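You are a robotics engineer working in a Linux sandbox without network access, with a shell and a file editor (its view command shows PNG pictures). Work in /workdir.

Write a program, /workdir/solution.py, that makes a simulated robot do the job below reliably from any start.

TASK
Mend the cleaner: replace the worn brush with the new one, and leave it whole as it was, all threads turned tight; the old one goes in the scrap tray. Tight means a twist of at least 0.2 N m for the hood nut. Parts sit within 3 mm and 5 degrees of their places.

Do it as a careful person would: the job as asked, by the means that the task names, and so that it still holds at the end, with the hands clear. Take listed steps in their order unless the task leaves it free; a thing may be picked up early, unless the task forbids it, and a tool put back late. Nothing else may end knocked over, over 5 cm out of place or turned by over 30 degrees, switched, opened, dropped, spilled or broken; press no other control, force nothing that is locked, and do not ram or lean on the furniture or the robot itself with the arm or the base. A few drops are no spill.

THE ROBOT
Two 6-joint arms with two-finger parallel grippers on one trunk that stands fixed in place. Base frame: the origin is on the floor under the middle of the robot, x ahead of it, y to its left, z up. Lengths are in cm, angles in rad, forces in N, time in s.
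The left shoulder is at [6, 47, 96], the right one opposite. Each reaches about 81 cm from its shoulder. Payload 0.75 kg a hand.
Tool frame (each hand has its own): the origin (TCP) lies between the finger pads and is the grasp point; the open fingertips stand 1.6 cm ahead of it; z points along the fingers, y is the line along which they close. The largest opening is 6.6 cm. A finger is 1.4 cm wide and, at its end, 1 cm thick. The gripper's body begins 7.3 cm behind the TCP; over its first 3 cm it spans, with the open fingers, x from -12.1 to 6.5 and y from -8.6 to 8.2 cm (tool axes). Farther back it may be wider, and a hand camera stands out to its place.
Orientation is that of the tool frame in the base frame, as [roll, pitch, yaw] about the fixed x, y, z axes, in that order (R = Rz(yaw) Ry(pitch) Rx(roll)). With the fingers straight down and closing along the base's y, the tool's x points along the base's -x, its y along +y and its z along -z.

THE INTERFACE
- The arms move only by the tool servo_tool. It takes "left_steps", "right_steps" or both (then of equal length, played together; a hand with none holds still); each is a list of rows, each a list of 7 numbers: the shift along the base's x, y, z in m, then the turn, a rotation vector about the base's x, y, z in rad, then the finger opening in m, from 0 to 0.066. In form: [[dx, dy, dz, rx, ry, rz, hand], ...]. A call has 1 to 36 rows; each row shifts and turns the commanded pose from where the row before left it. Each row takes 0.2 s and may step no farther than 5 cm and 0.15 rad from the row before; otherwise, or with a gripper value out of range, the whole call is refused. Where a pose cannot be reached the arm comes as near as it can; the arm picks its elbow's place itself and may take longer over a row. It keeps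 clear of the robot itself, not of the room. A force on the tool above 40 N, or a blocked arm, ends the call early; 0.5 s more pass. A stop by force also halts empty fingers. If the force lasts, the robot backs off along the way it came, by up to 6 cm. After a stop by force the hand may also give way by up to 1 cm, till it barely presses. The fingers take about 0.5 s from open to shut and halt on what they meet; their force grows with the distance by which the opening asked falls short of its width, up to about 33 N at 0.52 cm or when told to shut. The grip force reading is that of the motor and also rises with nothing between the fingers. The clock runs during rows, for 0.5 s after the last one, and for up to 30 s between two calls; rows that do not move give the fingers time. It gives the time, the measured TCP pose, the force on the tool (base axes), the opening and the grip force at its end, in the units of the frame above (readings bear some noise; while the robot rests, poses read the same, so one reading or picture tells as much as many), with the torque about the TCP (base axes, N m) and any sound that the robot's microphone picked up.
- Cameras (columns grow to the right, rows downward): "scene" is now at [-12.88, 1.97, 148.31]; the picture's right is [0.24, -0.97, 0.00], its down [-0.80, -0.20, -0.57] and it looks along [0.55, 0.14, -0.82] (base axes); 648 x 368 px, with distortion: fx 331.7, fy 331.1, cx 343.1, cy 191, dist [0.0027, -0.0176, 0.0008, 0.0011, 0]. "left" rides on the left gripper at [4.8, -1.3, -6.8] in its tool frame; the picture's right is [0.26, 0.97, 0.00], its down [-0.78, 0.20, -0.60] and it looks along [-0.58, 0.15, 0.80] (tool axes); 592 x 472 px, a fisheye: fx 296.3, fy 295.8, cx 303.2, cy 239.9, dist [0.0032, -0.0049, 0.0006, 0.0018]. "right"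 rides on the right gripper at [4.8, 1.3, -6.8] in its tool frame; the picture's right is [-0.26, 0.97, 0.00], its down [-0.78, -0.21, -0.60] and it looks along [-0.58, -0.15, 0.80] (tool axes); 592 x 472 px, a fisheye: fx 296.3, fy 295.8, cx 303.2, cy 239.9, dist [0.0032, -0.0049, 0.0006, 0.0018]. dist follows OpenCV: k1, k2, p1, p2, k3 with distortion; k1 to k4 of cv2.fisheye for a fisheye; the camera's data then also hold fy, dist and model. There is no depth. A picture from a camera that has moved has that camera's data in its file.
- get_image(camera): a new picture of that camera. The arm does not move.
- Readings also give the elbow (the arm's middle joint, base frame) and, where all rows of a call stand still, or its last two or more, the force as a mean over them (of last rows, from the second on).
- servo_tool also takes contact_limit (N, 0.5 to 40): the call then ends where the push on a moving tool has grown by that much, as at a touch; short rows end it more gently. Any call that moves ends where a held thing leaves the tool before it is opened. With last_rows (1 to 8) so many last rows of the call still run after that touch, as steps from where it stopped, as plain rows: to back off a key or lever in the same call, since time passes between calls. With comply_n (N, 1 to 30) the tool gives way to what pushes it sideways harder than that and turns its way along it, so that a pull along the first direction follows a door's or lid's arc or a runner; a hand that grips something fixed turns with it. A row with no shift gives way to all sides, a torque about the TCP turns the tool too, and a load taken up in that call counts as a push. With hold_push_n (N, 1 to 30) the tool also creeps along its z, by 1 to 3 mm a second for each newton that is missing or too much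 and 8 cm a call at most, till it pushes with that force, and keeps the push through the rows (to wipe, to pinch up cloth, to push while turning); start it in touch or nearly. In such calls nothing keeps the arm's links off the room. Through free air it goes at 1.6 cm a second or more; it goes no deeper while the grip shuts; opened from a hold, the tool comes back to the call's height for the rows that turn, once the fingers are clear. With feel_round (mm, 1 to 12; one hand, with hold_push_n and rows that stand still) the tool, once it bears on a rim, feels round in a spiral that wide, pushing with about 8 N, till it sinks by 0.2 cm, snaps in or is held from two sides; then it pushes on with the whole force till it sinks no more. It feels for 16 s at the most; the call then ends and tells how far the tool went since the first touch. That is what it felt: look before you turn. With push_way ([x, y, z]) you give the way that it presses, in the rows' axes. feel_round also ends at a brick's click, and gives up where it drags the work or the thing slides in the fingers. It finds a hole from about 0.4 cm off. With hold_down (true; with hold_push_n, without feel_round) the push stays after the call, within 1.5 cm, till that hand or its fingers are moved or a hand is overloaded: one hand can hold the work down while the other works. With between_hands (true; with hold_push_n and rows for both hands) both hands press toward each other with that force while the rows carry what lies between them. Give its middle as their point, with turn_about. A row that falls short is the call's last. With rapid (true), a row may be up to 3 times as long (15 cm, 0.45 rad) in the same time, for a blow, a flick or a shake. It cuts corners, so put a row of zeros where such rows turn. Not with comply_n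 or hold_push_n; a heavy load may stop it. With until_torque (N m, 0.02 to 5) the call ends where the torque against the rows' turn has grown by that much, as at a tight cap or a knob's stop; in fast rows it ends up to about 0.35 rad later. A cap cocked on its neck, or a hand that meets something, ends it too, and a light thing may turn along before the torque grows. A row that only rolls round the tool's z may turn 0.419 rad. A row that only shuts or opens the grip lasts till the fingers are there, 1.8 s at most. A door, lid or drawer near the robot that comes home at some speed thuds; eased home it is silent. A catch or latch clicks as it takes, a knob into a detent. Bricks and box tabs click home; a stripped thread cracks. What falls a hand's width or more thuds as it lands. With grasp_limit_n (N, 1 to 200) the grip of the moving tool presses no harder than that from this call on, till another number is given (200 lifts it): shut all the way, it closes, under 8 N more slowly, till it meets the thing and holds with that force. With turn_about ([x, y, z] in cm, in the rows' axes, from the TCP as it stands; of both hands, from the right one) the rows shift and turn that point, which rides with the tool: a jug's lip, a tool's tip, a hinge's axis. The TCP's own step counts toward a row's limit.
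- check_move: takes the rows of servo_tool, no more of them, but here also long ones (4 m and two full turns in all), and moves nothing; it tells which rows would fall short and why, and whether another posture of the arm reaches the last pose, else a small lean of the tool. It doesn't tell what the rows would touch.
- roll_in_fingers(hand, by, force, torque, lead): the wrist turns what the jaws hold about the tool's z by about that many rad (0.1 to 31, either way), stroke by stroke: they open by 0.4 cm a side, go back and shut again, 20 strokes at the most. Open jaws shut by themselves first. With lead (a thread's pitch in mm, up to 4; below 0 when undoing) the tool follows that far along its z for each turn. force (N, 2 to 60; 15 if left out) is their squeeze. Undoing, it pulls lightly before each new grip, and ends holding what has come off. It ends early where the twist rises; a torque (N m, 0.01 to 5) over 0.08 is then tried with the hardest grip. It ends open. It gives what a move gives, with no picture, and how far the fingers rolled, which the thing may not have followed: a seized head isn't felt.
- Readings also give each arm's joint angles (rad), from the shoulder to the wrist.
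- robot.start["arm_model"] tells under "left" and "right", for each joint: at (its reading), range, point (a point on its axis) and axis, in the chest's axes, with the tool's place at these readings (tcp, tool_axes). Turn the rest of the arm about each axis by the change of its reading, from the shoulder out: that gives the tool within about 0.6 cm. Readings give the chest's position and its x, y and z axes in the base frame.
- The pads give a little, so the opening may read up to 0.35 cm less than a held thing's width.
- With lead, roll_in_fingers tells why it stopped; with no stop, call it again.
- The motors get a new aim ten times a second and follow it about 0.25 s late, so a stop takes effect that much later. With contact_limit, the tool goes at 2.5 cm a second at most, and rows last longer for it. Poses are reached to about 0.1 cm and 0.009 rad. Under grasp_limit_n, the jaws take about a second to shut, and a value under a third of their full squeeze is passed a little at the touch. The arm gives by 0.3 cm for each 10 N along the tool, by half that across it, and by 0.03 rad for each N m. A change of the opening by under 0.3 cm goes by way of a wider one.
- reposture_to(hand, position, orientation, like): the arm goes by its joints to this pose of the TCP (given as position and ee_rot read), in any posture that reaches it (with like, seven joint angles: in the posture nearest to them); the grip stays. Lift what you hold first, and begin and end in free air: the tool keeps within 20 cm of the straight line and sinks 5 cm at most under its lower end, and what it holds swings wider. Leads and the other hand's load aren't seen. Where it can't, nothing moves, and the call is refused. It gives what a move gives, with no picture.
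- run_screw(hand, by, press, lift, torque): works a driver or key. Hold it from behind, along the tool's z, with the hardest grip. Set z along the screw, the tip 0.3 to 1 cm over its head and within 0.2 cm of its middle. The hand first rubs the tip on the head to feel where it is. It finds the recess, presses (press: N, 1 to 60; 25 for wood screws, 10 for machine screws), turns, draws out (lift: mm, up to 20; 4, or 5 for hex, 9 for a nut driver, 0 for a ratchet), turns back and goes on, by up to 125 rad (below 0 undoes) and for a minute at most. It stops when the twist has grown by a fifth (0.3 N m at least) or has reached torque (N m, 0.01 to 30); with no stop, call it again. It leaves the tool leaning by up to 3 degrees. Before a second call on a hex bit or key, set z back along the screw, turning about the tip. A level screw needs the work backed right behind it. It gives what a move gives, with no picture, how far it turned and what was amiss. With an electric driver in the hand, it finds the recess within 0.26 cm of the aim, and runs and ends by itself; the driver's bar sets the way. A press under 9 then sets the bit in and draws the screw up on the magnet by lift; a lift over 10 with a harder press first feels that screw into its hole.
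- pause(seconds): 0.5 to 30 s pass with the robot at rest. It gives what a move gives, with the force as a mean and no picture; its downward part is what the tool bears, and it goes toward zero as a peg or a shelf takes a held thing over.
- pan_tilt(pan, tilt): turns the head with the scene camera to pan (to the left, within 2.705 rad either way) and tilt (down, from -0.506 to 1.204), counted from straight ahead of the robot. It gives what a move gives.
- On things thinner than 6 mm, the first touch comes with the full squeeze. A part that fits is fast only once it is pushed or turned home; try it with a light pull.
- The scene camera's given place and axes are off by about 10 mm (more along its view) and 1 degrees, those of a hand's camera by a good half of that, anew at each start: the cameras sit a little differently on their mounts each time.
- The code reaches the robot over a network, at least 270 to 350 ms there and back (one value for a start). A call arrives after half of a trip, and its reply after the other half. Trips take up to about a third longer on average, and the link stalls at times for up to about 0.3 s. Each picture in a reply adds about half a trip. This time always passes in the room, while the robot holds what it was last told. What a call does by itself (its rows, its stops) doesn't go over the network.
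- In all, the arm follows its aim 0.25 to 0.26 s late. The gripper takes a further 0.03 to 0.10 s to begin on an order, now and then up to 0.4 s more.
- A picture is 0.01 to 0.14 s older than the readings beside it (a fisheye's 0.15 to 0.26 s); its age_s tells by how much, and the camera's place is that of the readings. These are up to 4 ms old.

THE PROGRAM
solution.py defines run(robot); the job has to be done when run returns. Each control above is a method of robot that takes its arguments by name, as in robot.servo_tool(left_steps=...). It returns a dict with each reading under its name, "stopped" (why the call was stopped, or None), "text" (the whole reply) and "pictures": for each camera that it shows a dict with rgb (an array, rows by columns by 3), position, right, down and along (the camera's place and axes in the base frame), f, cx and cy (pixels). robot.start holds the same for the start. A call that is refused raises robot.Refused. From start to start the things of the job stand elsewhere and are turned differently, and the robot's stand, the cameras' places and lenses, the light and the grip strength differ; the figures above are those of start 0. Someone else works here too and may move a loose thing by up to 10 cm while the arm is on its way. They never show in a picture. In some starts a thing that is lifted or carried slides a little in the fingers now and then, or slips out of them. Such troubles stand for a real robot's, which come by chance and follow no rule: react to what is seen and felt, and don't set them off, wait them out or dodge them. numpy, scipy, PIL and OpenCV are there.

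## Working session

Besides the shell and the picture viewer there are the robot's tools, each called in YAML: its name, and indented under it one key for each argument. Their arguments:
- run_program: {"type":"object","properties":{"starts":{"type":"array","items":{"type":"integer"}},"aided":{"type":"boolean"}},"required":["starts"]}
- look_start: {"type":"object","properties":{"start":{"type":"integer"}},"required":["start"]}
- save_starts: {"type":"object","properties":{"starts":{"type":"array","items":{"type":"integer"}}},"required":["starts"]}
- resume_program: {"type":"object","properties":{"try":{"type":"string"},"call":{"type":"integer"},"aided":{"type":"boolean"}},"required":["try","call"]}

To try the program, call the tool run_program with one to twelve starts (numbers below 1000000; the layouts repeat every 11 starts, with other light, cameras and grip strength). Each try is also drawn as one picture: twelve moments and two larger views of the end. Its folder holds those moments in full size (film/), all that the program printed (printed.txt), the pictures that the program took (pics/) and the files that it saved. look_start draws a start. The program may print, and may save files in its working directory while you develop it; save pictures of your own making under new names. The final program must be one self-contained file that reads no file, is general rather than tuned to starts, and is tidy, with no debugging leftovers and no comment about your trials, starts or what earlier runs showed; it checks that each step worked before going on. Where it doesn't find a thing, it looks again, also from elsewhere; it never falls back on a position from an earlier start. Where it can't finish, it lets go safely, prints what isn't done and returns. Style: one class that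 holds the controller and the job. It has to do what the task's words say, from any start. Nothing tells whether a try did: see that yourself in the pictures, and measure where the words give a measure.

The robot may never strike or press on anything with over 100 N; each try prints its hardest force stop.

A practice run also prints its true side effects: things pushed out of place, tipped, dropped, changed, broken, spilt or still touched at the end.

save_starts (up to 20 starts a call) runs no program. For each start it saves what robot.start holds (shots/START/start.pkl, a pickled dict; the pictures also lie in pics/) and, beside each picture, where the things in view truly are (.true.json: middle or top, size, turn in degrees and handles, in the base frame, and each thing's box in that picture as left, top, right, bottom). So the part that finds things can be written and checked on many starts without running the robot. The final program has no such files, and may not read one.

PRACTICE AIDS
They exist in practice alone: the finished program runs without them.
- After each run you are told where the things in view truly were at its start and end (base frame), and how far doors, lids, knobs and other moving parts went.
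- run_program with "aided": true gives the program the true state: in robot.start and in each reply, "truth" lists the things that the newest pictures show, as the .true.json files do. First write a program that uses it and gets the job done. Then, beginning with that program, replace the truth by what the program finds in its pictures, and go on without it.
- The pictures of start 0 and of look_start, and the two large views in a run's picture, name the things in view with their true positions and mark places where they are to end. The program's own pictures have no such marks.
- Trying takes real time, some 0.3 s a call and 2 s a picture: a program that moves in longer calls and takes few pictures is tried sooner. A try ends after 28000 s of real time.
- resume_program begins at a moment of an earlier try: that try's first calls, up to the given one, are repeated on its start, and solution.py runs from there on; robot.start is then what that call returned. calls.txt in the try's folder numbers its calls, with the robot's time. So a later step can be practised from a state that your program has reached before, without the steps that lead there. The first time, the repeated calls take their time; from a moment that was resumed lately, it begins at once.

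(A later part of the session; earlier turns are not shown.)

```bash
cd /workdir && cat dev/geo.py
```

```text
import cv2
import numpy as np
from numpy.linalg import inv, norm
from scipy.ndimage import gaussian_filter1d
from scipy.spatial import ConvexHull
from scipy.spatial.transform import Rotation

UP = np.array([0.0, 0.0, 1.0])


def frame(origin=(0, 0, 0), turn=(0, 0, 0)):
    """A 4 x 4 pose from an origin and a rotation vector."""
    pose = np.eye(4)
    pose[:3, :3] = cv2.Rodrigues(np.array(turn, float))[0]
    pose[:3, 3] = origin
    return pose


def upright(x=0.0, y=0.0, z=0.0, yaw=0.0):
    return frame((x, y, z), (0, 0, yaw))


def from_axes(axes, origin):
    return frame(origin, Rotation.from_matrix(np.transpose(axes)).as_rotvec())


def apply(pose, points):
    return np.asarray(points) @ pose[:3, :3].T + pose[:3, 3]


def moved(pose, twist):
    """The pose shifted by twist[:3] and turned about its own origin by twist[3:]."""
    result = frame(turn=twist[3:]) @ pose
    result[:3, 3] = pose[:3, 3] + twist[:3]
    return result


def between(start, end):
    """The twist that moves one pose to another."""
    turn = Rotation.from_matrix(end[:3, :3] @ start[:3, :3].T).as_rotvec()
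    return np.r_[end[:3, 3] - start[:3, 3], turn]


def unit(vectors):
    return vectors / (norm(vectors, axis=-1, keepdims=True) + 1e-12)


def project(picture, points):
    """Pixels of points given in the camera's axes."""
    x, y, z = np.moveaxis(points, -1, 0)
    k = picture["dist"]
    radius = np.hypot(x, y) + 1e-9
    if picture["model"] == "fisheye":
        angle = np.arctan2(radius, z)
        scale = angle * np.polyval([k[3], k[2], k[1], k[0], 1], angle ** 2) / radius
    else:
        z = np.maximum(z, 0.5 * radius)
        scale = np.polyval([k[4], k[1], k[0], 1], (radius / z) ** 2) / z
    return np.stack([x * scale * picture["f"] + picture["cx"], y * scale * picture["fy"] + picture["cy"]], -1)


def sample(image, pixels):
    pixels = np.asarray(pixels, np.float32)
    return cv2.remap(image, pixels[..., 0], pixels[..., 1], cv2.INTER_LINEAR)


def in_picture(picture, pixels, margin=6):
    size = np.array(picture["rgb"].shape[1::-1])
    inside = np.all((pixels > margin) & (pixels < size - margin), -1)
    if picture["model"] == "fisheye":
        inside &= norm(pixels - size / 2, axis=-1) < 0.515 * size[0]
    return inside


def solid(corners, edges=np.zeros((0, 13)), side=None):
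    """A convex piece: its corners, faces, edge samples and, if round, its side (radius, bottom, top, x).

    An edge sample is a point, its tangent, the normals of the two faces that meet there and a fillet radius.
    """
    corners = np.array(corners, float)
    faces = np.unique(ConvexHull(corners).equations.round(6), axis=0)
    return {"corners": corners, "faces": faces, "edges": edges, "side": side}


def rim(radius, z, x, facing, count):
    angles = np.arange(count) * 2 * np.pi / count
    out = np.c_[np.cos(angles), np.sin(angles), np.zeros(count)]
    return np.c_[out * radius + [x, 0, z], np.cross(UP, out), np.tile(facing * UP, (count, 1)), out, np.zeros(count)]


def bores(holes, z):
    rims = [rim(radius, z, x, 1, 12) for x, radius in holes]
    for edges in rims:
        edges[:, 9:12] = UP
    return rims


def drum(radius, bottom, top, x=0.0, bore=None):
    count = 28 if radius > 1 else 12
    rims = [rim(radius, top, x, 1, count), rim(radius, bottom, x, -1, count)]
    edges = np.vstack(rims + bores([(x, bore)] if bore else [], top))
    return solid(np.vstack(rims)[:, :3], edges, (radius, bottom, top, x))


def block(length, width, bottom, top, fillet=0.0, holes=()):
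    half = np.array([length, width, top - bottom]) / 2
    middle = UP * (top + bottom) / 2
    edges = bores(holes, top)
    for along, (first, second) in enumerate([(1, 2), (2, 0), (0, 1)]):
        count = max(2, int(round(half[along])) * 4)
        tangent = np.eye(3)[along]
        steps = np.linspace(-1, 1, count)[:, None] * tangent * (half[along] - fillet - 0.25)
        for a in (-np.eye(3)[first], np.eye(3)[first]):
            for b in (-np.eye(3)[second], np.eye(3)[second]):
                points = middle + (a + b) * (half - fillet) + steps
                edges.append(np.c_[points, np.tile([*tangent, *a, *b, fillet], (count, 1))])
    signs = np.array([[a, b, c] for a in (-1, 1) for b in (-1, 1) for c in (-1, 1)])
    return solid(middle + signs * half, np.vstack(edges))


def outline(piece, eye):
    """A piece's edges as seen from eye: points, tangents, outward directions, and which are seen, which bound it."""
    edges = piece["edges"]
    points, tangents, first, second, fillet = edges[:, :3], edges[:, 3:6], edges[:, 6:9], edges[:, 9:12], edges[:, 12:]
    rays = unit(eye - points)
    facing = np.c_[np.sum(first * rays, 1), np.sum(second * rays, 1)]
    outward = unit(np.cross(tangents, rays))
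    outward *= np.where(np.sum(outward * (first + second), 1) < 0, -1, 1)[:, None]
    bounding = (facing.max(1) > 0.03) & (facing.min(1) < 0.03)
    seen = bounding | ((facing.min(1) > 0.03) & (fillet[:, 0] == 0))
    points = points + fillet * outward
    if piece["side"]:
        radius, bottom, top, x = piece["side"]
        distance = np.hypot(eye[0] - x, eye[1])
        heights = np.linspace(bottom, top, 4 + 2 * int(top - bottom))[1:-1]
        angles = np.arctan2(eye[1], eye[0] - x) + np.repeat([-1, 1], len(heights)) * np.arccos(min(1, radius / distance))
        out = np.c_[np.cos(angles), np.sin(angles), 0 * angles]
        clear = np.full(len(out), distance > 1.5 * radius + 1)
        points = np.vstack([points, out * radius + [x, 0, 0] + np.tile(heights, 2)[:, None] * UP])
        tangents, outward = np.vstack([tangents, 0 * out + UP]), np.vstack([outward, out])
        seen, bounding = np.r_[seen, clear], np.r_[bounding, clear]
    return points, tangents, outward, seen, bounding


def screened(piece, eye, points, margin):
    """Which points the piece, grown by margin, hides from eye."""
    faces = piece["faces"]
    start = faces[:, :3] @ eye + faces[:, 3] - margin
    slope = (points - eye) @ faces[:, :3].T
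    crossing = -start / np.where(slope == 0, 1e-12, slope)
    enter = np.where(slope < 0, crossing, -np.inf).max(-1)
    leave = np.where(slope >= 0, crossing, np.inf).min(-1)
    return (enter < leave) & (enter < 1) & (leave > 0)


def match_edges(picture, points, tangents, outward, reach, dark_inside=False):
    """Looks across each edge (camera axes) for a step in colour: its offset in pixels, its weight, pixels per cm."""
    pixels = project(picture, points)
    along = unit(project(picture, points + 0.01 * tangents) - pixels)
    across = along[:, ::-1] * [-1, 1]
    scale = np.sum((project(picture, points + 0.01 * outward) - pixels) * across, 1) / 0.01
    across *= np.sign(scale)[:, None]
    offsets = np.arange(-reach - 2, reach + 2.1, 0.5)
    line = pixels[:, None] + offsets[:, None] * across[:, None]
    profile = sum(sample(picture["tone"], line + shift * along[:, None]) for shift in (-1, 0, 1)) / 3
    slope = 2 * gaussian_filter1d(profile, 1.2, axis=1, order=1)[:, 3:-3]
    strength = np.maximum(slope.sum(2), 0) / 3 ** 0.5 if dark_inside else norm(slope, axis=2)
    before, here, after, offsets = strength[:, :-2], strength[:, 1:-1], strength[:, 2:], offsets[4:-4]
    peaks = (here > before) & (here >= after) & (here > 0.012)
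    best = np.arange(len(points)), np.argmax(peaks * np.sqrt(here) * np.exp(-1.4 * (offsets / reach) ** 2), 1)
    before, here, after = before[best], here[best], after[best]
    offset = offsets[best[1]] + 0.25 * (before - after) / np.minimum(before - 2 * here + after, -1e-9)
    return np.where(peaks[best], offset, 0), peaks[best] * np.minimum(here / 0.06, 1), np.abs(scale)
```

```bash
cd /workdir && cat dev/body.py
```

```text
def gap_between(first, second):
    """A lower bound of the distance between two pieces in the same axes."""
    return max((b["corners"] @ a["faces"][:, :3].T + a["faces"][:, 3]).min(0).max()
               for a, b in ((first, second), (second, first)))


def placed(piece, pose):
    normals = piece["faces"][:, :3] @ pose[:3, :3].T
    return {"corners": apply(pose, piece["corners"]),
            "faces": np.c_[normals, piece["faces"][:, 3] - normals @ pose[:3, 3]]}


def cuboid(xs, ys, zs):
    return solid(list(product(xs, ys, zs)))


def grid(centre, reach, step):
    """Points round a centre, out to reach (x, y, z)."""
    axes = [np.arange(-round(r / step), round(r / step) + 1) * step for r in reach]
    return np.stack(np.meshgrid(*axes), -1).reshape(-1, 3) + centre


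def spread(*deviations):
    return np.diag(np.square(deviations))


# The cleaner's axes: origin on the bench under its middle, x along it, y towards the arm, z up. Lengths in cm.
STUD_X, STUD_TOP, SPINDLE_X, SPINDLE_TOP, CLEANER_TOP = 5.6, 12.0, 1.725, 9.9, 12.6
PITCH, THREAD = 0.1, 0.65
SEATED_TORQUE, TIGHT_TORQUE = 0.12, 0.32

# seat: height of the underside when fitted; entry: that height when the holes meet their pins;
# width: across the grip; tips: height of the fingertips over the underside in the grip.
PARTS = {
    "base": dict(colour="grey", pieces=[block(16.0, 8.4, -0.5, 4.3, fillet=0.55)] + [
        piece for side in (-1, 1) for piece in (
            drum(0.59, 4.3, 9.3, side * STUD_X), drum(0.25, 9.3, 11.95, side * STUD_X),
            drum(0.57, 4.3, 4.4, side * SPINDLE_X), drum(0.29, 4.4, 9.78, side * SPINDLE_X))]),
    "tray": dict(colour="gold", pieces=[block(9.0, 9.0, 0, 2.5, fillet=0.3)]),
    "brush": dict(colour="gold", seat=4.4, entry=SPINDLE_TOP, width=1.5, tips=3.45, round=True,
                  pieces=[drum(1.5, 0, 2.97), drum(0.75, 2.97, 4.6, bore=0.4)]),
    "worn brush": dict(colour="grey", seat=4.4, entry=SPINDLE_TOP, width=1.5, tips=3.45, round=True,
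                       pieces=[drum(1.355, 0, 2.97), drum(0.75, 2.97, 4.6, bore=0.4)]),
    "bridge": dict(colour="grey", seat=9.3, entry=STUD_TOP, width=2.4, tips=0.15, round=False, pieces=[
        block(13.2, 2.42, 0, 0.8, holes=[(x, 0.35) for x in (-STUD_X, -SPINDLE_X, SPINDLE_X, STUD_X)] + [(0, 0.56)])]),
    "hood": dict(colour="grey", seat=4.3, entry=STUD_TOP - 5.8, width=5.2, tips=4.0, round=False, pieces=[
        block(14.6, 5.2, 0, 6.1, holes=[(-STUD_X, 0.35), (STUD_X, 0.35)])]),
    "guard": dict(colour="red", seat=10.4, entry=STUD_TOP, width=3.2, tips=0.15, round=False, pieces=[
        block(13.4, 3.2, 0, 0.8, holes=[(-STUD_X, 0.34), (STUD_X, 0.34), (0, 0.5)])]),
    "nut": dict(colour="grey", seat=11.2, entry=STUD_TOP, width=2.5, tips=0.5, round=True,
                pieces=[drum(1.27, 0, 1.4, bore=0.34)]),
}

# The hand, in tool axes. A finger's y counts outward from its own face.
FINGERTIP = 1.6
HAND = [cuboid((-2.9, 2.9), (-8.6, 8.6), (-10.8, -7.3)), cuboid((2.9, 6.6), (-2.6, 0), (-10.2, -6.6)),
        cuboid((-12.1, -2.9), (-2.5, 2.5), (-15, -10)), cuboid((-3.8, 3.8), (-3.8, 3.8), (-23, -10.8))]
FINGER_BULK = [[(x, y, 1.0) for x in (-0.8, 1.0) for y in (0, 1)]
               + [(x, y, z) for x in (-3.1, 3.1) for y in (0.5, 3) for z in (-5, -7.3)]]
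FINGER_SHADE = [[(x, y, 1.62) for x in (-0.09, 0.91) for y in (0, 0.2)]
                + [(x, y, -4.6) for x in (-2.35, 2.25) for y in (0.6, 3)],
                [(x, y, z) for y in (0.35, 3.2) for x, z in (
                    (0.43, -1.6), (2.23, -1.6), (3.44, -2.4), (4.05, -3.6), (4.07, -7.5), (-2.3, -7.5), (-2.3, -4.6))]]
# A finger's outline in the hand's camera: from, to, outward, samples.
FINGER_EDGES = [((0.71, -0.007, 1.6), (0.11, -0.007, 1.6), (0, -1, 0), 8),
                ((-0.16, 0.016, 1.37), (-1.705, 0.458, -3.01), (-1, -1, 0), 30),
                ((0.946, 0.304, 1.355), (1.447, 1.358, -1.03), (0, 1, 1), 20)]

# The arm: its six joints among the seven readings, and how far each trails its command (rad).
JOINTS = [0, 1, 3, 4, 5, 6]
FRICTION = np.array([3.0, 11.5, 4.5, 5.0, 5.0, 3.0]) * 1e-3
WRIST_TO_TCP, WRIST_REACH = 19.97, 59.0
OPEN, ROLL_SPAN = 6.6, 2.5
STANDBY = {"left": (30, 45, 112), "right": (25, -25, 108)}
TRIES = 5


class Mender:
    """Changes the cleaner's worn brush with the left arm, guided by the hand's camera."""

    def __init__(self, robot):
        self.robot = robot
        self.reading = robot.start
        model = robot.start["arm_model"]["left"]
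        chest = np.array(robot.start["chest position"])
        self.zero = np.array(model["at"])[JOINTS]
        self.limits = np.array(model["range"])[JOINTS]
        self.pivots = np.array(model["point"])[JOINTS] + chest
        self.axes = unit(np.array(model["axis"])[JOINTS])
        self.tool = from_axes(model["tool_axes"], model["tcp"] + chest)
        self.mount = inv(self.tool) @ self.given_pose(robot.start["pictures"]["left"])
        self.opening = OPEN
        self.aim = self.forward(self.joints)[0]
        self.friction, self.sag, self.moves = FRICTION.copy(), np.zeros(6), 0
        self.offsets, self.stand, self.flange = np.zeros(6), np.eye(4), np.eye(4)
        self.doubt = spread(0.01, *[0.03] * 4, 0.02, 1.5, 1.5, 1.5, 0.03, *[0.04] * 3, *[0.004] * 3)
        self.last_seen_from = self.joints
        self.scene = self.given_pose(robot.start["pictures"]["scene"])
        self.things, self.held = [], None

    # ---- Kinematics

    @property
    def joints(self):
        return np.array(self.reading["left_joint angles"])[JOINTS]

    @property
    def hand(self):
        return self.kinematics(self.joints)[0]

    def forward(self, joints):
        """The tool's pose in the base frame as the motors have it, with each joint's axis and pivot."""
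        chain, axes, pivots = np.eye(4), [], []
        for axis, pivot, angle in zip(self.axes, self.pivots, joints - self.zero):
            axes.append(chain[:3, :3] @ axis)
            pivots.append(apply(chain, pivot))
            link = frame(turn=axis * angle)
            link[:3, 3] = pivot - link[:3, :3] @ pivot
            chain = chain @ link
        return chain @ self.tool, np.array(axes), np.array(pivots)

    def kinematics(self, joints, point=(0, 0, 0)):
        """The tool's true pose in the cleaner's axes, and the Jacobian of a point on it."""
        pose, axes, pivots = self.forward(joints + self.offsets)
        pose = self.stand @ pose @ self.flange
        axes = axes @ self.stand[:3, :3].T
        return pose, np.c_[np.cross(axes, apply(pose, point) - apply(self.stand, pivots)), axes].T

    def solve(self, goal, joints):
        """Joint angles for a pose, or None where the arm can't take it."""
        for _ in range(40):
            pose, jacobian = self.kinematics(joints)
            error = between(pose, goal)
            if norm(error) < 1e-4:
                return joints if np.all(np.abs(joints - self.limits.mean(1)) < np.ptp(self.limits, 1) / 2 - 0.05) else None
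            step = np.linalg.solve(jacobian, error)
            joints = joints + step / max(1, np.abs(step[:5]).max() / 0.2)
            joints[2] = max(joints[2], 0.1)
            joints[5] = (joints[5] + np.pi) % (2 * np.pi) - np.pi
        return None

    def within_reach(self, pose):
        """The pose, leaned towards the shoulder as far as the reach needs, about the grip or the held part's holes."""
        pivot = np.array([0, 0, FINGERTIP - 0.4])
        if self.held:
            pivot = apply(self.held.pose, UP * (STUD_TOP - self.held.entry if self.held.kind == "hood" else 0))
        centre = apply(pose, pivot)
        for _ in range(60):
            arm = apply(pose, -WRIST_TO_TCP * UP) - apply(self.stand, self.pivots[1])
            excess = norm(arm) - WRIST_REACH
            if excess < 0.005:
                break
            turn = unit(np.cross(pose[:3, 2], arm)) * min(excess / 25, 0.1)
            pose = frame(centre, turn) @ frame(-centre) @ pose
        return pose

    # ---- Motion

    def send(self, commands, **options):
        """Plays joint commands, one a row. Tells whether they ran to the end."""
        for first in range(0, len(commands), 36):
            rows = []
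            for command in commands[first:first + 36]:
                pose = self.forward(command - self.sag)[0]
                step = between(self.aim, pose)
                rows.append([*(step[:3] / 100).tolist(), *step[3:].tolist(), self.opening / 100])
                self.aim = pose
            self.reading = self.robot.servo_tool(left_steps=rows, **options)
            if self.reading["stopped"]:
                self.aim = self.forward(self.joints)[0]
                return False
        return True

    def follow(self, path, free=True):
        """Leads each joint along a path by as much as its friction holds it back, then lets it rest there.

        In free air, what is left of the error corrects the estimates of sag and friction.
        """
        path = np.array([self.joints, *path])
        steps = np.diff(path, axis=0)
        ways = np.sign(steps) * (np.abs(steps).sum(0) > 0.25 * FRICTION)
        led = list(path[1:] + ways * self.friction)
        finished = self.send([path[0] + ways[0] * self.friction, *led, led[-1], led[-1], path[-1]])
        if self.held and not self.is_holding():
            raise RuntimeError(f"the {self.held.kind} left the fingers")
        if not finished:
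            raise RuntimeError(self.reading["stopped"])
        if free:
            self.moves += 1
            error = np.clip(self.joints - path[-1], -1.5 * FRICTION, 1.5 * FRICTION)
            self.sag += max(0.3, 1 / self.moves) * error * np.abs(ways[-1])
            self.friction = np.clip(self.friction - 0.15 * ways[-1] * error, 0.5 * FRICTION, 1.7 * FRICTION)

    def joints_for(self, pose, seed=None):
        joints = self.solve(self.within_reach(pose), self.joints if seed is None else seed)
        if joints is None:
            raise RuntimeError("a pose is out of the arm's reach")
        return joints

    @staticmethod
    def eased(rows):
        rows = int(np.ceil(rows * np.pi / 2)) + 1
        return (1 - np.cos(np.linspace(0, np.pi, rows + 1)[1:])) / 2

    def glide(self, goal, pace=1.5, free=True):
        """Moves along a straight line, by pace cm a row at most."""
        start = self.hand
        twist = between(start, goal)
        path = [self.joints]
        for share in self.eased(max(norm(twist[:3]) / pace, norm(twist[3:]) / 0.08)):
            path.append(self.joints_for(moved(start, twist * share), path[-1]))
        self.follow(path[1:], free)

    def settle(self, goal, aside=0.12, height=0.12):
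        """Glides to a pose until the hand is within the given errors (cm) of it."""
        for attempt in range(5):
            error = between(self.hand, self.within_reach(goal))
            if norm(error[:2]) < aside and abs(error[2]) < height and norm(error[3:]) < 0.02:
                return
            self.glide(goal)

    def swing(self, goal):
        """Moves to a pose by the joints, which keeps the wrist's roll within its range."""
        start, end = self.joints, self.joints_for(goal)
        change = np.abs(end - start)
        rows = max(norm(goal[:3, 3] - self.hand[:3, 3]) / 3, norm(change[[0, 3, 4, 5]], 1) / 0.125, change.max() / 0.125)
        self.follow([start + (end - start) * share for share in self.eased(rows)])

    def at_safe_height(self, pose):
        """The pose, raised until the fingers and what they hold pass over the cleaner."""
        lowest = apply(pose, FINGERTIP * UP)[2]
        if self.held:
            lowest = min(lowest, apply(pose @ self.held.pose, self.held.pieces[0]["corners"])[:, 2].min())
        return frame(UP * max(0, CLEANER_TOP + 2 - lowest)) @ pose

    def rise(self):
        raised = self.at_safe_height(self.hand)
        if raised[2, 3] > self.hand[2, 3] + 0.5:
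            self.glide(raised, free=False)

    def travel(self, goal):
        """Goes up, across and down to a pose."""
        self.rise()
        raised = self.at_safe_height(goal)
        self.swing(raised)
        if raised[2, 3] > goal[2, 3]:
            self.glide(goal, pace=2.5)

    def set_fingers(self, opening, **options):
        """Moves the fingers while the arm rests where it is."""
        self.opening = min(opening, OPEN)
        self.send([self.joints] * 3, **options)

    def is_holding(self, thing=None):
        return self.opening == 0 and -0.5 < self.reading["left_finger_gap"] - (thing or self.held).width < 0.35

    def roll(self, angle, step=0.4, **options):
        """Rolls the wrist to an angle. Tells whether it got there."""
        start = self.joints
        rows = int(np.ceil(abs(angle - start[5]) / step))
        return self.send([np.r_[start[:5], roll] for roll in np.linspace(start[5], angle, rows + 1)], **options)

    def stand_by(self, side):
        """Takes an arm out of the way, fingers down. This also makes its commanded pose known."""
        orientation = [np.pi, 0.0, np.pi]
        self.reading = self.robot.reposture_to(hand=side, position=list(STANDBY[side]), orientation=orientation,
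                                               like=self.reading[f"{side}_joint angles"])
        if side == "left":
            self.aim = frame(STANDBY[side], Rotation.from_euler("xyz", orientation).as_rotvec())

    # ---- Seeing

    @staticmethod
    def given_pose(picture):
        return from_axes([picture["right"], picture["down"], picture["along"]], picture["position"])

    def take_picture(self, camera="left"):
        picture = dict(self.robot.get_image(camera=camera)["pictures"][camera])
        picture["tone"] = np.sqrt(picture["rgb"].astype(np.float32) / 255 + 0.01)
        picture["pose"] = self.hand @ self.mount if camera == "left" else self.scene
        return picture

    @staticmethod
    def fingers(shapes, opening):
        return [solid((np.array(shape) + [0, opening / 2, 0]) * [1, side, 1]) for shape in shapes for side in (-1, 1)]

    def world_pose(self, thing, camera=None):
        if thing is not self.held:
            return thing.pose
        return (self.hand if camera is None else camera @ inv(self.mount)) @ thing.pose

    def screens(self, picture):
        """Every piece that may hide another in a picture: its owner, the piece, its pose and a margin."""
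        found = [(thing, piece, self.world_pose(thing, picture["pose"]), -0.03)
                 for thing in self.things if thing.place for piece in thing.pieces]
        if picture["model"] == "fisheye":
            hand = picture["pose"] @ inv(self.mount)
            found += [(None, piece, hand, 0.1) for piece in self.fingers(FINGER_SHADE, self.reading["left_finger_gap"])]
        return found

    def colours(self, picture, ignore=None):
        """How red, gold or grey each pixel is beside the bench's own colour; NaN where something known is in front."""
        rgb = cv2.GaussianBlur(picture["rgb"].astype(np.float32), (0, 0), 0.7)
        bluish = rgb[(rgb[..., 2] > 1.2 * rgb[..., 0]) & (rgb[..., 2] > 70)]
        red, green, blue = np.moveaxis(np.log((rgb + 8) / (np.median(bluish, 0) + 8)), -1, 0)
        other = np.clip(np.maximum((red - blue - 0.08) / 0.16, (-green - 0.7) / 0.3), 0, 1)
        reddish = np.clip((red - green - 0.6) / 0.2, 0, 1)
        golden = np.clip((green - blue - 0.45) / 0.25, 0, 1) * (1 - reddish)
        hidden = np.zeros(other.shape, np.uint8)
        for owner, piece, pose, _ in self.screens(picture):
            corners = apply(inv(picture["pose"]) @ pose, piece["corners"])
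            if (owner is None or owner is not ignore) and (owner is None or corners[:, 2].min() > 0):
                pixels = project(picture, (corners[:, None] + corners).reshape(-1, 3) / 2)
                cv2.fillConvexPoly(hidden, cv2.convexHull(pixels.round().astype(np.int32)), 1)
        hidden |= ~in_picture(picture, np.moveaxis(np.indices(other.shape)[::-1], 0, -1), margin=2)
        shares = {"red": reddish, "gold": golden, "grey": other * (1 - reddish) * (1 - golden), "bench": 1 - other}
        return {name: np.where(hidden, np.nan, share).astype(np.float32) for name, share in shares.items()}

    @staticmethod
    def search(picture, image, piece, centres, attitudes, depth):
        """The pose at which a piece's outline best parts its colour in image from the rest, with its score."""
        best, to_camera = (0.0, None), inv(picture["pose"])
        cells = np.unique(np.round((centres[:, :2] - centres[:, :2].mean(0)) / 7), axis=0, return_inverse=True)[1].ravel()
        for cell, attitude in product(np.unique(cells), attitudes):
            spots = centres[cells == cell]
            pose = frame(spots.mean(0)) @ attitude
            points, _, outward, _, bounding = outline(piece, apply(inv(pose), picture["pose"][:3, 3]))
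            points, outward = points[bounding], outward[bounding]
            inner, outer = (sample(image, project(picture, apply(to_camera, spots[:, None] + apply(attitude, rim))), np.nan)
                            for rim in (points - depth * outward, points + depth * outward))
            contrast = inner - outer
            scores = np.nansum(contrast, 1) / np.maximum(np.isfinite(contrast).sum(1), 0.7 * len(points))
            if scores.max() > best[0]:
                best = scores.max(), frame(spots[scores >= scores.max() - 0.01].mean(0)) @ attitude
        return best

    def fit(self, picture, camera_spread, things, reaches=(6, 4, 3, 2, 2)):
        """Fits the camera's pose and those of the things to their edges in a picture.

        Each thing gets its new pose and, as match, the share of its edges that were found. Returns the camera's spread.
        """
        priors = [picture["pose"]] + [thing.pose for thing in things]
        spreads = [camera_spread] + [thing.spread for thing in things]
        for reach in reaches:
            poses = [picture["pose"]] + [thing.pose for thing in things]
            normal = block_diag(*map(inv, spreads))
            pull = normal @ np.concatenate([between(pose, prior) for pose, prior in zip(poses, priors)])
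            screens, eye = self.screens(picture), picture["pose"][:3, 3]
            for index, thing in enumerate(things, 1):
                pose = self.world_pose(thing, picture["pose"])
                points, tangents, outward = self.visible_edges(picture, thing, pose, screens)
                thing.match, thing.edges = 0.0, len(points)
                if not len(points):
                    continue
                view = inv(picture["pose"]) @ pose
                offset, weight, scale = match_edges(
                    picture, apply(view, points), tangents @ view[:3, :3].T, outward @ view[:3, :3].T, reach)
                thing.match = np.mean((weight > 0.25) & (np.abs(offset) < 1.3))
                rows = np.zeros((len(points), len(pull)))
                push = outward @ thing.pose[:3, :3].T
                rows[:, 6 * index:6 * index + 6] = np.c_[push, np.cross(points @ thing.pose[:3, :3].T, push)]
                if thing is not self.held:
                    rows[:, :6] = -np.c_[push, np.cross(apply(pose, points) - eye, push)]
                rows *= scale[:, None]
                weight = weight / (1 + (offset / max(0.6, reach / 3)) ** 2) / max(1.0, reach / 3) ** 2
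                normal += rows.T @ (rows * weight[:, None])
                pull += rows.T @ (weight * offset)
            covariance = inv(normal)
            twists = (covariance @ pull).reshape(-1, 6)
            picture["pose"] = moved(picture["pose"], twists[0])
            for thing, twist in zip(things, twists[1:]):
                thing.pose = moved(thing.pose, twist)
        for index, thing in enumerate(things, 1):
            thing.fitted_spread = covariance[6 * index:6 * index + 6, 6 * index:6 * index + 6]
        return covariance[:6, :6]

    @staticmethod
    def visible_edges(picture, thing, pose, screens):
        """Points, tangents and outward directions, in the thing's axes, of those of its edges that the picture shows."""
        eye = picture["pose"][:3, 3]
        parts = [outline(piece, apply(inv(pose), eye)) for piece in thing.pieces]
        points, tangents, outward, seen, _ = map(np.concatenate, zip(*parts))
        owners = np.repeat([id(piece) for piece in thing.pieces], [len(part[0]) for part in parts])
        world = apply(pose, points)
        seen &= in_picture(picture, project(picture, apply(inv(picture["pose"]), world)))
        if thing.kind in ("base", "hood"):
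            seen &= points[:, 2] > 0.6
        for owner, piece, place, margin in screens:
            check = seen & ((owner is not thing) | (owners != id(piece)))
            seen[check] = ~screened(piece, apply(inv(place), eye), apply(inv(place), world[check]), margin)
        return points[seen], tangents[seen], outward[seen]

    def calibrate_camera(self):
        """Finds how the camera sits on the hand from the outlines of the fingers at several openings."""
        views = []
        for opening in (5.0, 3.5, 2.0, OPEN):
            self.set_fingers(opening)
            edges = []
            for side, (index, (start, end, outward, count)) in product((-1, 1), enumerate(FINGER_EDGES)):
                if side > 0 or index == 2 or opening > (6.0, 3.4)[index]:
                    points = np.linspace(start, end, count) + [0, opening / 2, 0]
                    edges.append(np.c_[points, np.tile([*unit(points[1] - points[0]), *outward], (count, 1))]
                                 * np.tile([1, side, 1], 3))
            views.append((self.take_picture(), np.split(np.vstack(edges), 3, axis=1)))
        given, prior = self.mount, inv(spread(0.8, 0.8, 0.8, 0.02, 0.02, 0.02))
        for reach in (45, 35, 25, 15, 8, 5, 3, 2, 2):
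            normal, pull, found = prior.copy(), prior @ between(self.mount, given), []
            for picture, (points, tangents, outward) in views:
                rays, turn = points - self.mount[:3, 3], self.mount[:3, :3]
                across = unit(np.cross(tangents, rays))
                across *= np.sign(np.sum(across * outward, 1))[:, None]
                offset, weight, scale = match_edges(picture, rays @ turn, tangents @ turn, across @ turn, reach, True)
                found.append((weight > 0.25) & (np.abs(offset) < 1))
                rows = -np.c_[across, np.cross(rays, across)] * scale[:, None]
                weight = weight / (1 + (offset / max(0.5, reach / 3)) ** 2) / max(0.7, reach / 3) ** 2
                normal += rows.T @ (rows * weight[:, None])
                pull += rows.T @ (weight * offset)
            self.mount = moved(self.mount, np.linalg.solve(normal, pull))
        if np.concatenate(found).mean() < 0.6:
            self.mount = given
            raise RuntimeError("the fingers weren't made out in the hand's camera")

    def look(self, loose=None, picture=None, reaches=(6, 4, 3, 2, 2)):
        """Measures the cleaner, the held part and a loose thing in a picture, and corrects the arm's model by it.

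        The model is a Kalman filter over the joints' offsets, the robot's stand and the hand's seat on the wrist.
        """
        picture = picture or self.take_picture()
        self.doubt[:6, :6] += spread(*(0.0005 + 0.004 * np.abs(self.joints - self.last_seen_from)))
        self.last_seen_from = self.joints
        hand, jacobian = self.kinematics(self.joints, self.mount[:3, 3])
        expected, axes = hand @ self.mount, hand[:3, :3].T
        effects = np.c_[jacobian, np.eye(6)[:, :3], np.r_[np.cross(UP, expected[:3, 3]), UP],
                        np.c_[axes, 0 * axes].T, np.c_[np.cross(axes, expected[:3, 3] - hand[:3, 3]), axes].T]
        before = effects @ self.doubt @ effects.T + spread(*[0.03] * 3, *[0.0012] * 3)
        marks = [thing for thing in self.things if thing.place == "cleaner"]
        things = marks + [thing for thing in (self.held, loose) if thing and thing.place != "cleaner"]
        poses, start = [thing.pose for thing in things], picture["pose"]
        after = self.fit(picture, before, things, reaches, expected)
        edges = sum(thing.edges for thing in marks)
        picture["match"] = sum(thing.match * thing.edges for thing in marks) / edges if edges > 30 else None
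        if picture["match"] is not None and picture["match"] < 0.4:
            for thing, pose in zip(things, poses):
                thing.pose = pose
            picture["pose"], things = expected, things[len(marks):]
            self.fit(picture, 1e-4 * before, things, reaches)
        elif picture["match"] is not None:
            gain = self.doubt @ effects.T @ inv(before)
            change = gain @ between(expected, picture["pose"])
            self.doubt -= gain @ (before - after) @ gain.T
            self.offsets += change[:6]
            self.stand = upright(*change[6:10]) @ self.stand
            self.flange = self.flange @ frame(change[10:13], change[13:])
        for thing in things:
            if thing.match > 0.4:
                thing.spread = thing.fitted_spread + 0.1 * PLAY[thing.place]
        return picture
```

```bash
cd /workdir && ls dev runs | head -80 && cat dev/vis.py | head -80 && cat solution.py | head -60
```

```text
dev:
__pycache__
am.pkl
ba.py
ba2.py
base.py
body.py
cl.pkl
ctl.py
ex.py
fc.txt
finger.pkl
fitcleaner.py
fitfinger.py
geo.py
handv.py
kin.py
mont.py
ortho.py
showlog.py
t1.py
t2.py
t3.py
vis.py

runs:
002_start1
003_start0
004_start0
005_start0
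005_start1
005_start2
005_start3
005_start7
005_start8
006_start0
007_start0
007_start3
007_start7
008_start0
008_start7
009_start0
010_start0
011_start0
012_start0
013_start0
014_start0
015_start0
016_start0
import numpy as np, cv2, pickle, glob
from scipy.spatial.transform import Rotation as Rot
from scipy.spatial import ConvexHull
from scipy.ndimage import gaussian_filter1d
np.set_printoptions(precision=3, suppress=True, linewidth=200)
def frame(R=np.eye(3),p=(0,0,0)):
    T=np.eye(4); T[:3,:3]=R; T[:3,3]=p; return T
def expm(x): return frame(Rot.from_rotvec(x[3:6]).as_matrix(),x[:3])
def logm(T): return np.r_[T[:3,3],Rot.from_matrix(T[:3,:3]).as_rotvec()]
inv=np.linalg.inv
def app(T,P): return np.asarray(P)@T[:3,:3].T+T[:3,3]
def cam_pose(pic):
    R=Rot.from_matrix(np.array([pic['right'],pic['down'],pic['along']]).T).as_matrix()
    return frame(R,pic['position'])
def tool_pose(d,h='left'): return frame(Rot.from_euler('xyz',d[h+'_ee_rot']).as_matrix(),d[h+'_position'])
def project(pic,P):
    P=np.atleast_2d(P); k=pic['dist']
    if pic['model']=='fisheye':
        r=np.hypot(P[:,0],P[:,1])+1e-9; t=np.arctan2(r,P[:,2]); t2=t*t
        s=t*(1+t2*(k[0]+t2*(k[1]+t2*(k[2]+t2*k[3]))))/r
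        x,y=P[:,0]*s,P[:,1]*s
    else:
        a,b=P[:,0]/P[:,2],P[:,1]/P[:,2]; r2=a*a+b*b; s=1+r2*(k[0]+r2*(k[1]+r2*k[4]))
        x=a*s+2*k[2]*a*b+k[3]*(r2+2*a*a); y=b*s+k[2]*(r2+2*b*b)+2*k[3]*a*b
    return np.c_[x*pic['f']+pic['cx'],y*pic['fy']+pic['cy']]
def rays(pic,uv):
    uv=np.atleast_2d(uv).astype(float); k=pic['dist']
    x=(uv[:,0]-pic['cx'])/pic['f']; y=(uv[:,1]-pic['cy'])/pic['fy']; d=np.hypot(x,y)+1e-9; t=d.copy()
    for _ in range(5):
        t2=t*t; t=d/(1+t2*(k[0]+t2*(k[1]+t2*(k[2]+t2*k[3]))))
    return np.c_[np.sin(t)*x/d,np.sin(t)*y/d,np.cos(t)]
def seg(a,b,n):
    a,b=np.array(a,float),np.array(b,float); s=((np.arange(n)+.5)/n)[:,None]
    return np.c_[a+(b-a)*s,np.tile((b-a)/np.linalg.norm(b-a),(n,1))]
def circ(c,r,n):
    a=np.arange(n)*2*np.pi/n
    return np.c_[c[0]+r*np.cos(a),c[1]+r*np.sin(a),np.full(n,c[2]),-np.sin(a),np.cos(a),np.zeros(n)]
def rect(hx,hy,z,step=0.4,cut=0.15):
    nx,ny=int(2*hx/step),max(3,int(2*hy/step))
    return np.vstack([seg([-hx+cut,s*hy,z],[hx-cut,s*hy,z],nx) for s in(-1,1)]+[seg([s*hx,-hy+cut,z],[s*hx,hy-cut,z],ny) for s in(-1,1)])
def hull(V): return np.unique(ConvexHull(V).equations.round(6),axis=0)
def box(hx,hy,z0,z1,c=(0,0)): return hull([[c[0]+a*hx,c[1]+b*hy,z] for a in(-1,1) for b in(-1,1) for z in(z0,z1)])
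def cyl(r,z0,z1,c=(0,0)): return hull(np.vstack([circ([*c,z],r,16)[:,:3] for z in(z0,z1)]))
def hidden(H,eye,P,grow=-0.03):
    a=H[:,:3]@eye+H[:,3]-grow; b=(P-eye)@H[:,:3].T
    with np.errstate(divide='ignore',invalid='ignore'): t=-a/b
    t0=np.where(b<0,t,-np.inf).max(1); t1=np.where(b>=0,t,np.inf).min(1)
    return (t0<t1)&(t0<1)&(t1>0)
def feat(rgb): return np.sqrt(rgb.astype(np.float32)/255+0.01)
def normals(pic,E):
    uv=project(pic,E[:,:3]); d=project(pic,E[:,:3]+0.01*E[:,3:6])-uv
    d/=np.linalg.norm(d,axis=1,keepdims=True)+1e-12
    return uv,np.c_[-d[:,1],d[:,0]]
def profiles(F,uv,n,R):
    s=np.arange(-R-2,R+2.01,0.5); t=np.c_[n[:,1],-n[:,0]]; acc=0
    for k in(-1,0,1):
        Q=(uv+k*t)[:,None,:]+s[None,:,None]*n[:,None,:]
        acc=acc+cv2.remap(F,Q[...,0].astype(np.float32),Q[...,1].astype(np.float32),cv2.INTER_LINEAR,borderMode=cv2.BORDER_REPLICATE)
    g=gaussian_filter1d(acc/3,1.2,axis=1,order=1)*2
    return s[4:-4],g[:,4:-4]
def search(F,uv,n,R,thr=0.012):
    s,g=profiles(F,uv,n,R); m=np.linalg.norm(g,axis=2)
    pk=np.zeros_like(m,bool); pk[:,1:-1]=(m[:,1:-1]>m[:,:-2])&(m[:,1:-1]>=m[:,2:])&(m[:,1:-1]>thr)
    sc=np.where(pk,np.sqrt(m)*np.exp(-0.5*(s/(0.6*R))**2),0); j=np.clip(sc.argmax(1),1,len(s)-2); i=np.arange(len(uv))
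    a,b,c=m[i,j-1],m[i,j],m[i,j+1]; off=s[j]+0.25*(a-c)/np.minimum(a-2*b+c,-1e-9)
    ok=sc[i,j]>0
    return np.where(ok,off,0),np.where(ok,np.minimum(b/0.06,1),0)
def appE(T,E): return np.c_[app(T,E[:,:3]),E[:,3:6]@T[:3,:3].T]
def inside(pic,uv,m=6):
    h,w=pic['rgb'].shape[:2]
    return (uv[:,0]>m)&(uv[:,0]<w-m)&(uv[:,1]>m)&(uv[:,1]<h-m)&(np.hypot(uv[:,0]-w/2,uv[:,1]-h/2)<305)
def draw(pic,uvs,sc=2,crop=None,gamma=0.7):
    im=(255*(pic['rgb'][...,::-1]/255.)**gamma).astype(np.uint8)
    im=cv2.resize(im,None,fx=sc,fy=sc,interpolation=cv2.INTER_CUBIC)
    cols=[(0,255,0),(255,0,255),(0,255,255),(255,255,0)]
    for k,uv in enumerate(uvs):
        for u in uv:
            q=(np.array(u)+.5)*sc-.5
            if np.abs(q).max()<5000: cv2.circle(im,(int(q[0]*16),int(q[1]*16)),14,cols[k%4],-1,cv2.LINE_AA,4)
    if crop: im=im[int(crop[1]*sc):int(crop[3]*sc),int(crop[0]*sc):int(crop[2]*sc)]
import sys, os, time
sys.path.insert(0,'/workdir/dev')
from ex import *
def run(robot):
    c=E(robot); c.park()
    def rep(p,R):
        c.last=robot.reposture_to(hand='left',position=list(map(float,p)),orientation=list(map(float,Rot.from_matrix(R).as_euler('xyz'))),like=c.last['left_joint angles'])
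        c.aim=frame(R,p); c.say(p,diff(c.aim,c.tool),c.last['t'],c.last['stopped'],c.tau()); c.say(c.last['text'][-200:])
    def shot(tag):
        r=robot.get_image(camera='scene'); c.n+=1; d=dict(r); d.update(tool=c.tool,q=c.q,readgap=c.last['left_finger_gap']); pickle.dump(d,open(f'snap{c.n:03d}_{tag}.pkl','wb'))
    rep([30,45,112],down(0)); rep([30,45,112],down(0)); c.send([c.aim]*3); c.say(diff(c.aim,c.tool),c.tau())
    rep([30.5,45,112],down(0))
    c.last=robot.pan_tilt(pan=.5,tilt=.55)
    eye=np.array([-12,3,149.]); p=np.array([24,22,114.]); v=p+[0,0,9]-eye; v/=np.linalg.norm(v)
    z=np.array([0,0,-1.]); z-=v*(v@z); z/=np.linalg.norm(z)
    for a in(0,1.57,-1.57):
        x=-v*np.cos(a)+np.cross(z,-v)*np.sin(a); R=np.c_[x,np.cross(z,x),z]
        try: rep(p,R); shot('hand')
        except robot.Refused as e: c.say(e)
    for a in(0,1.57):
        try: rep(p,down(a+.5)); shot('hand')
        except robot.Refused as e: c.say(e)
```

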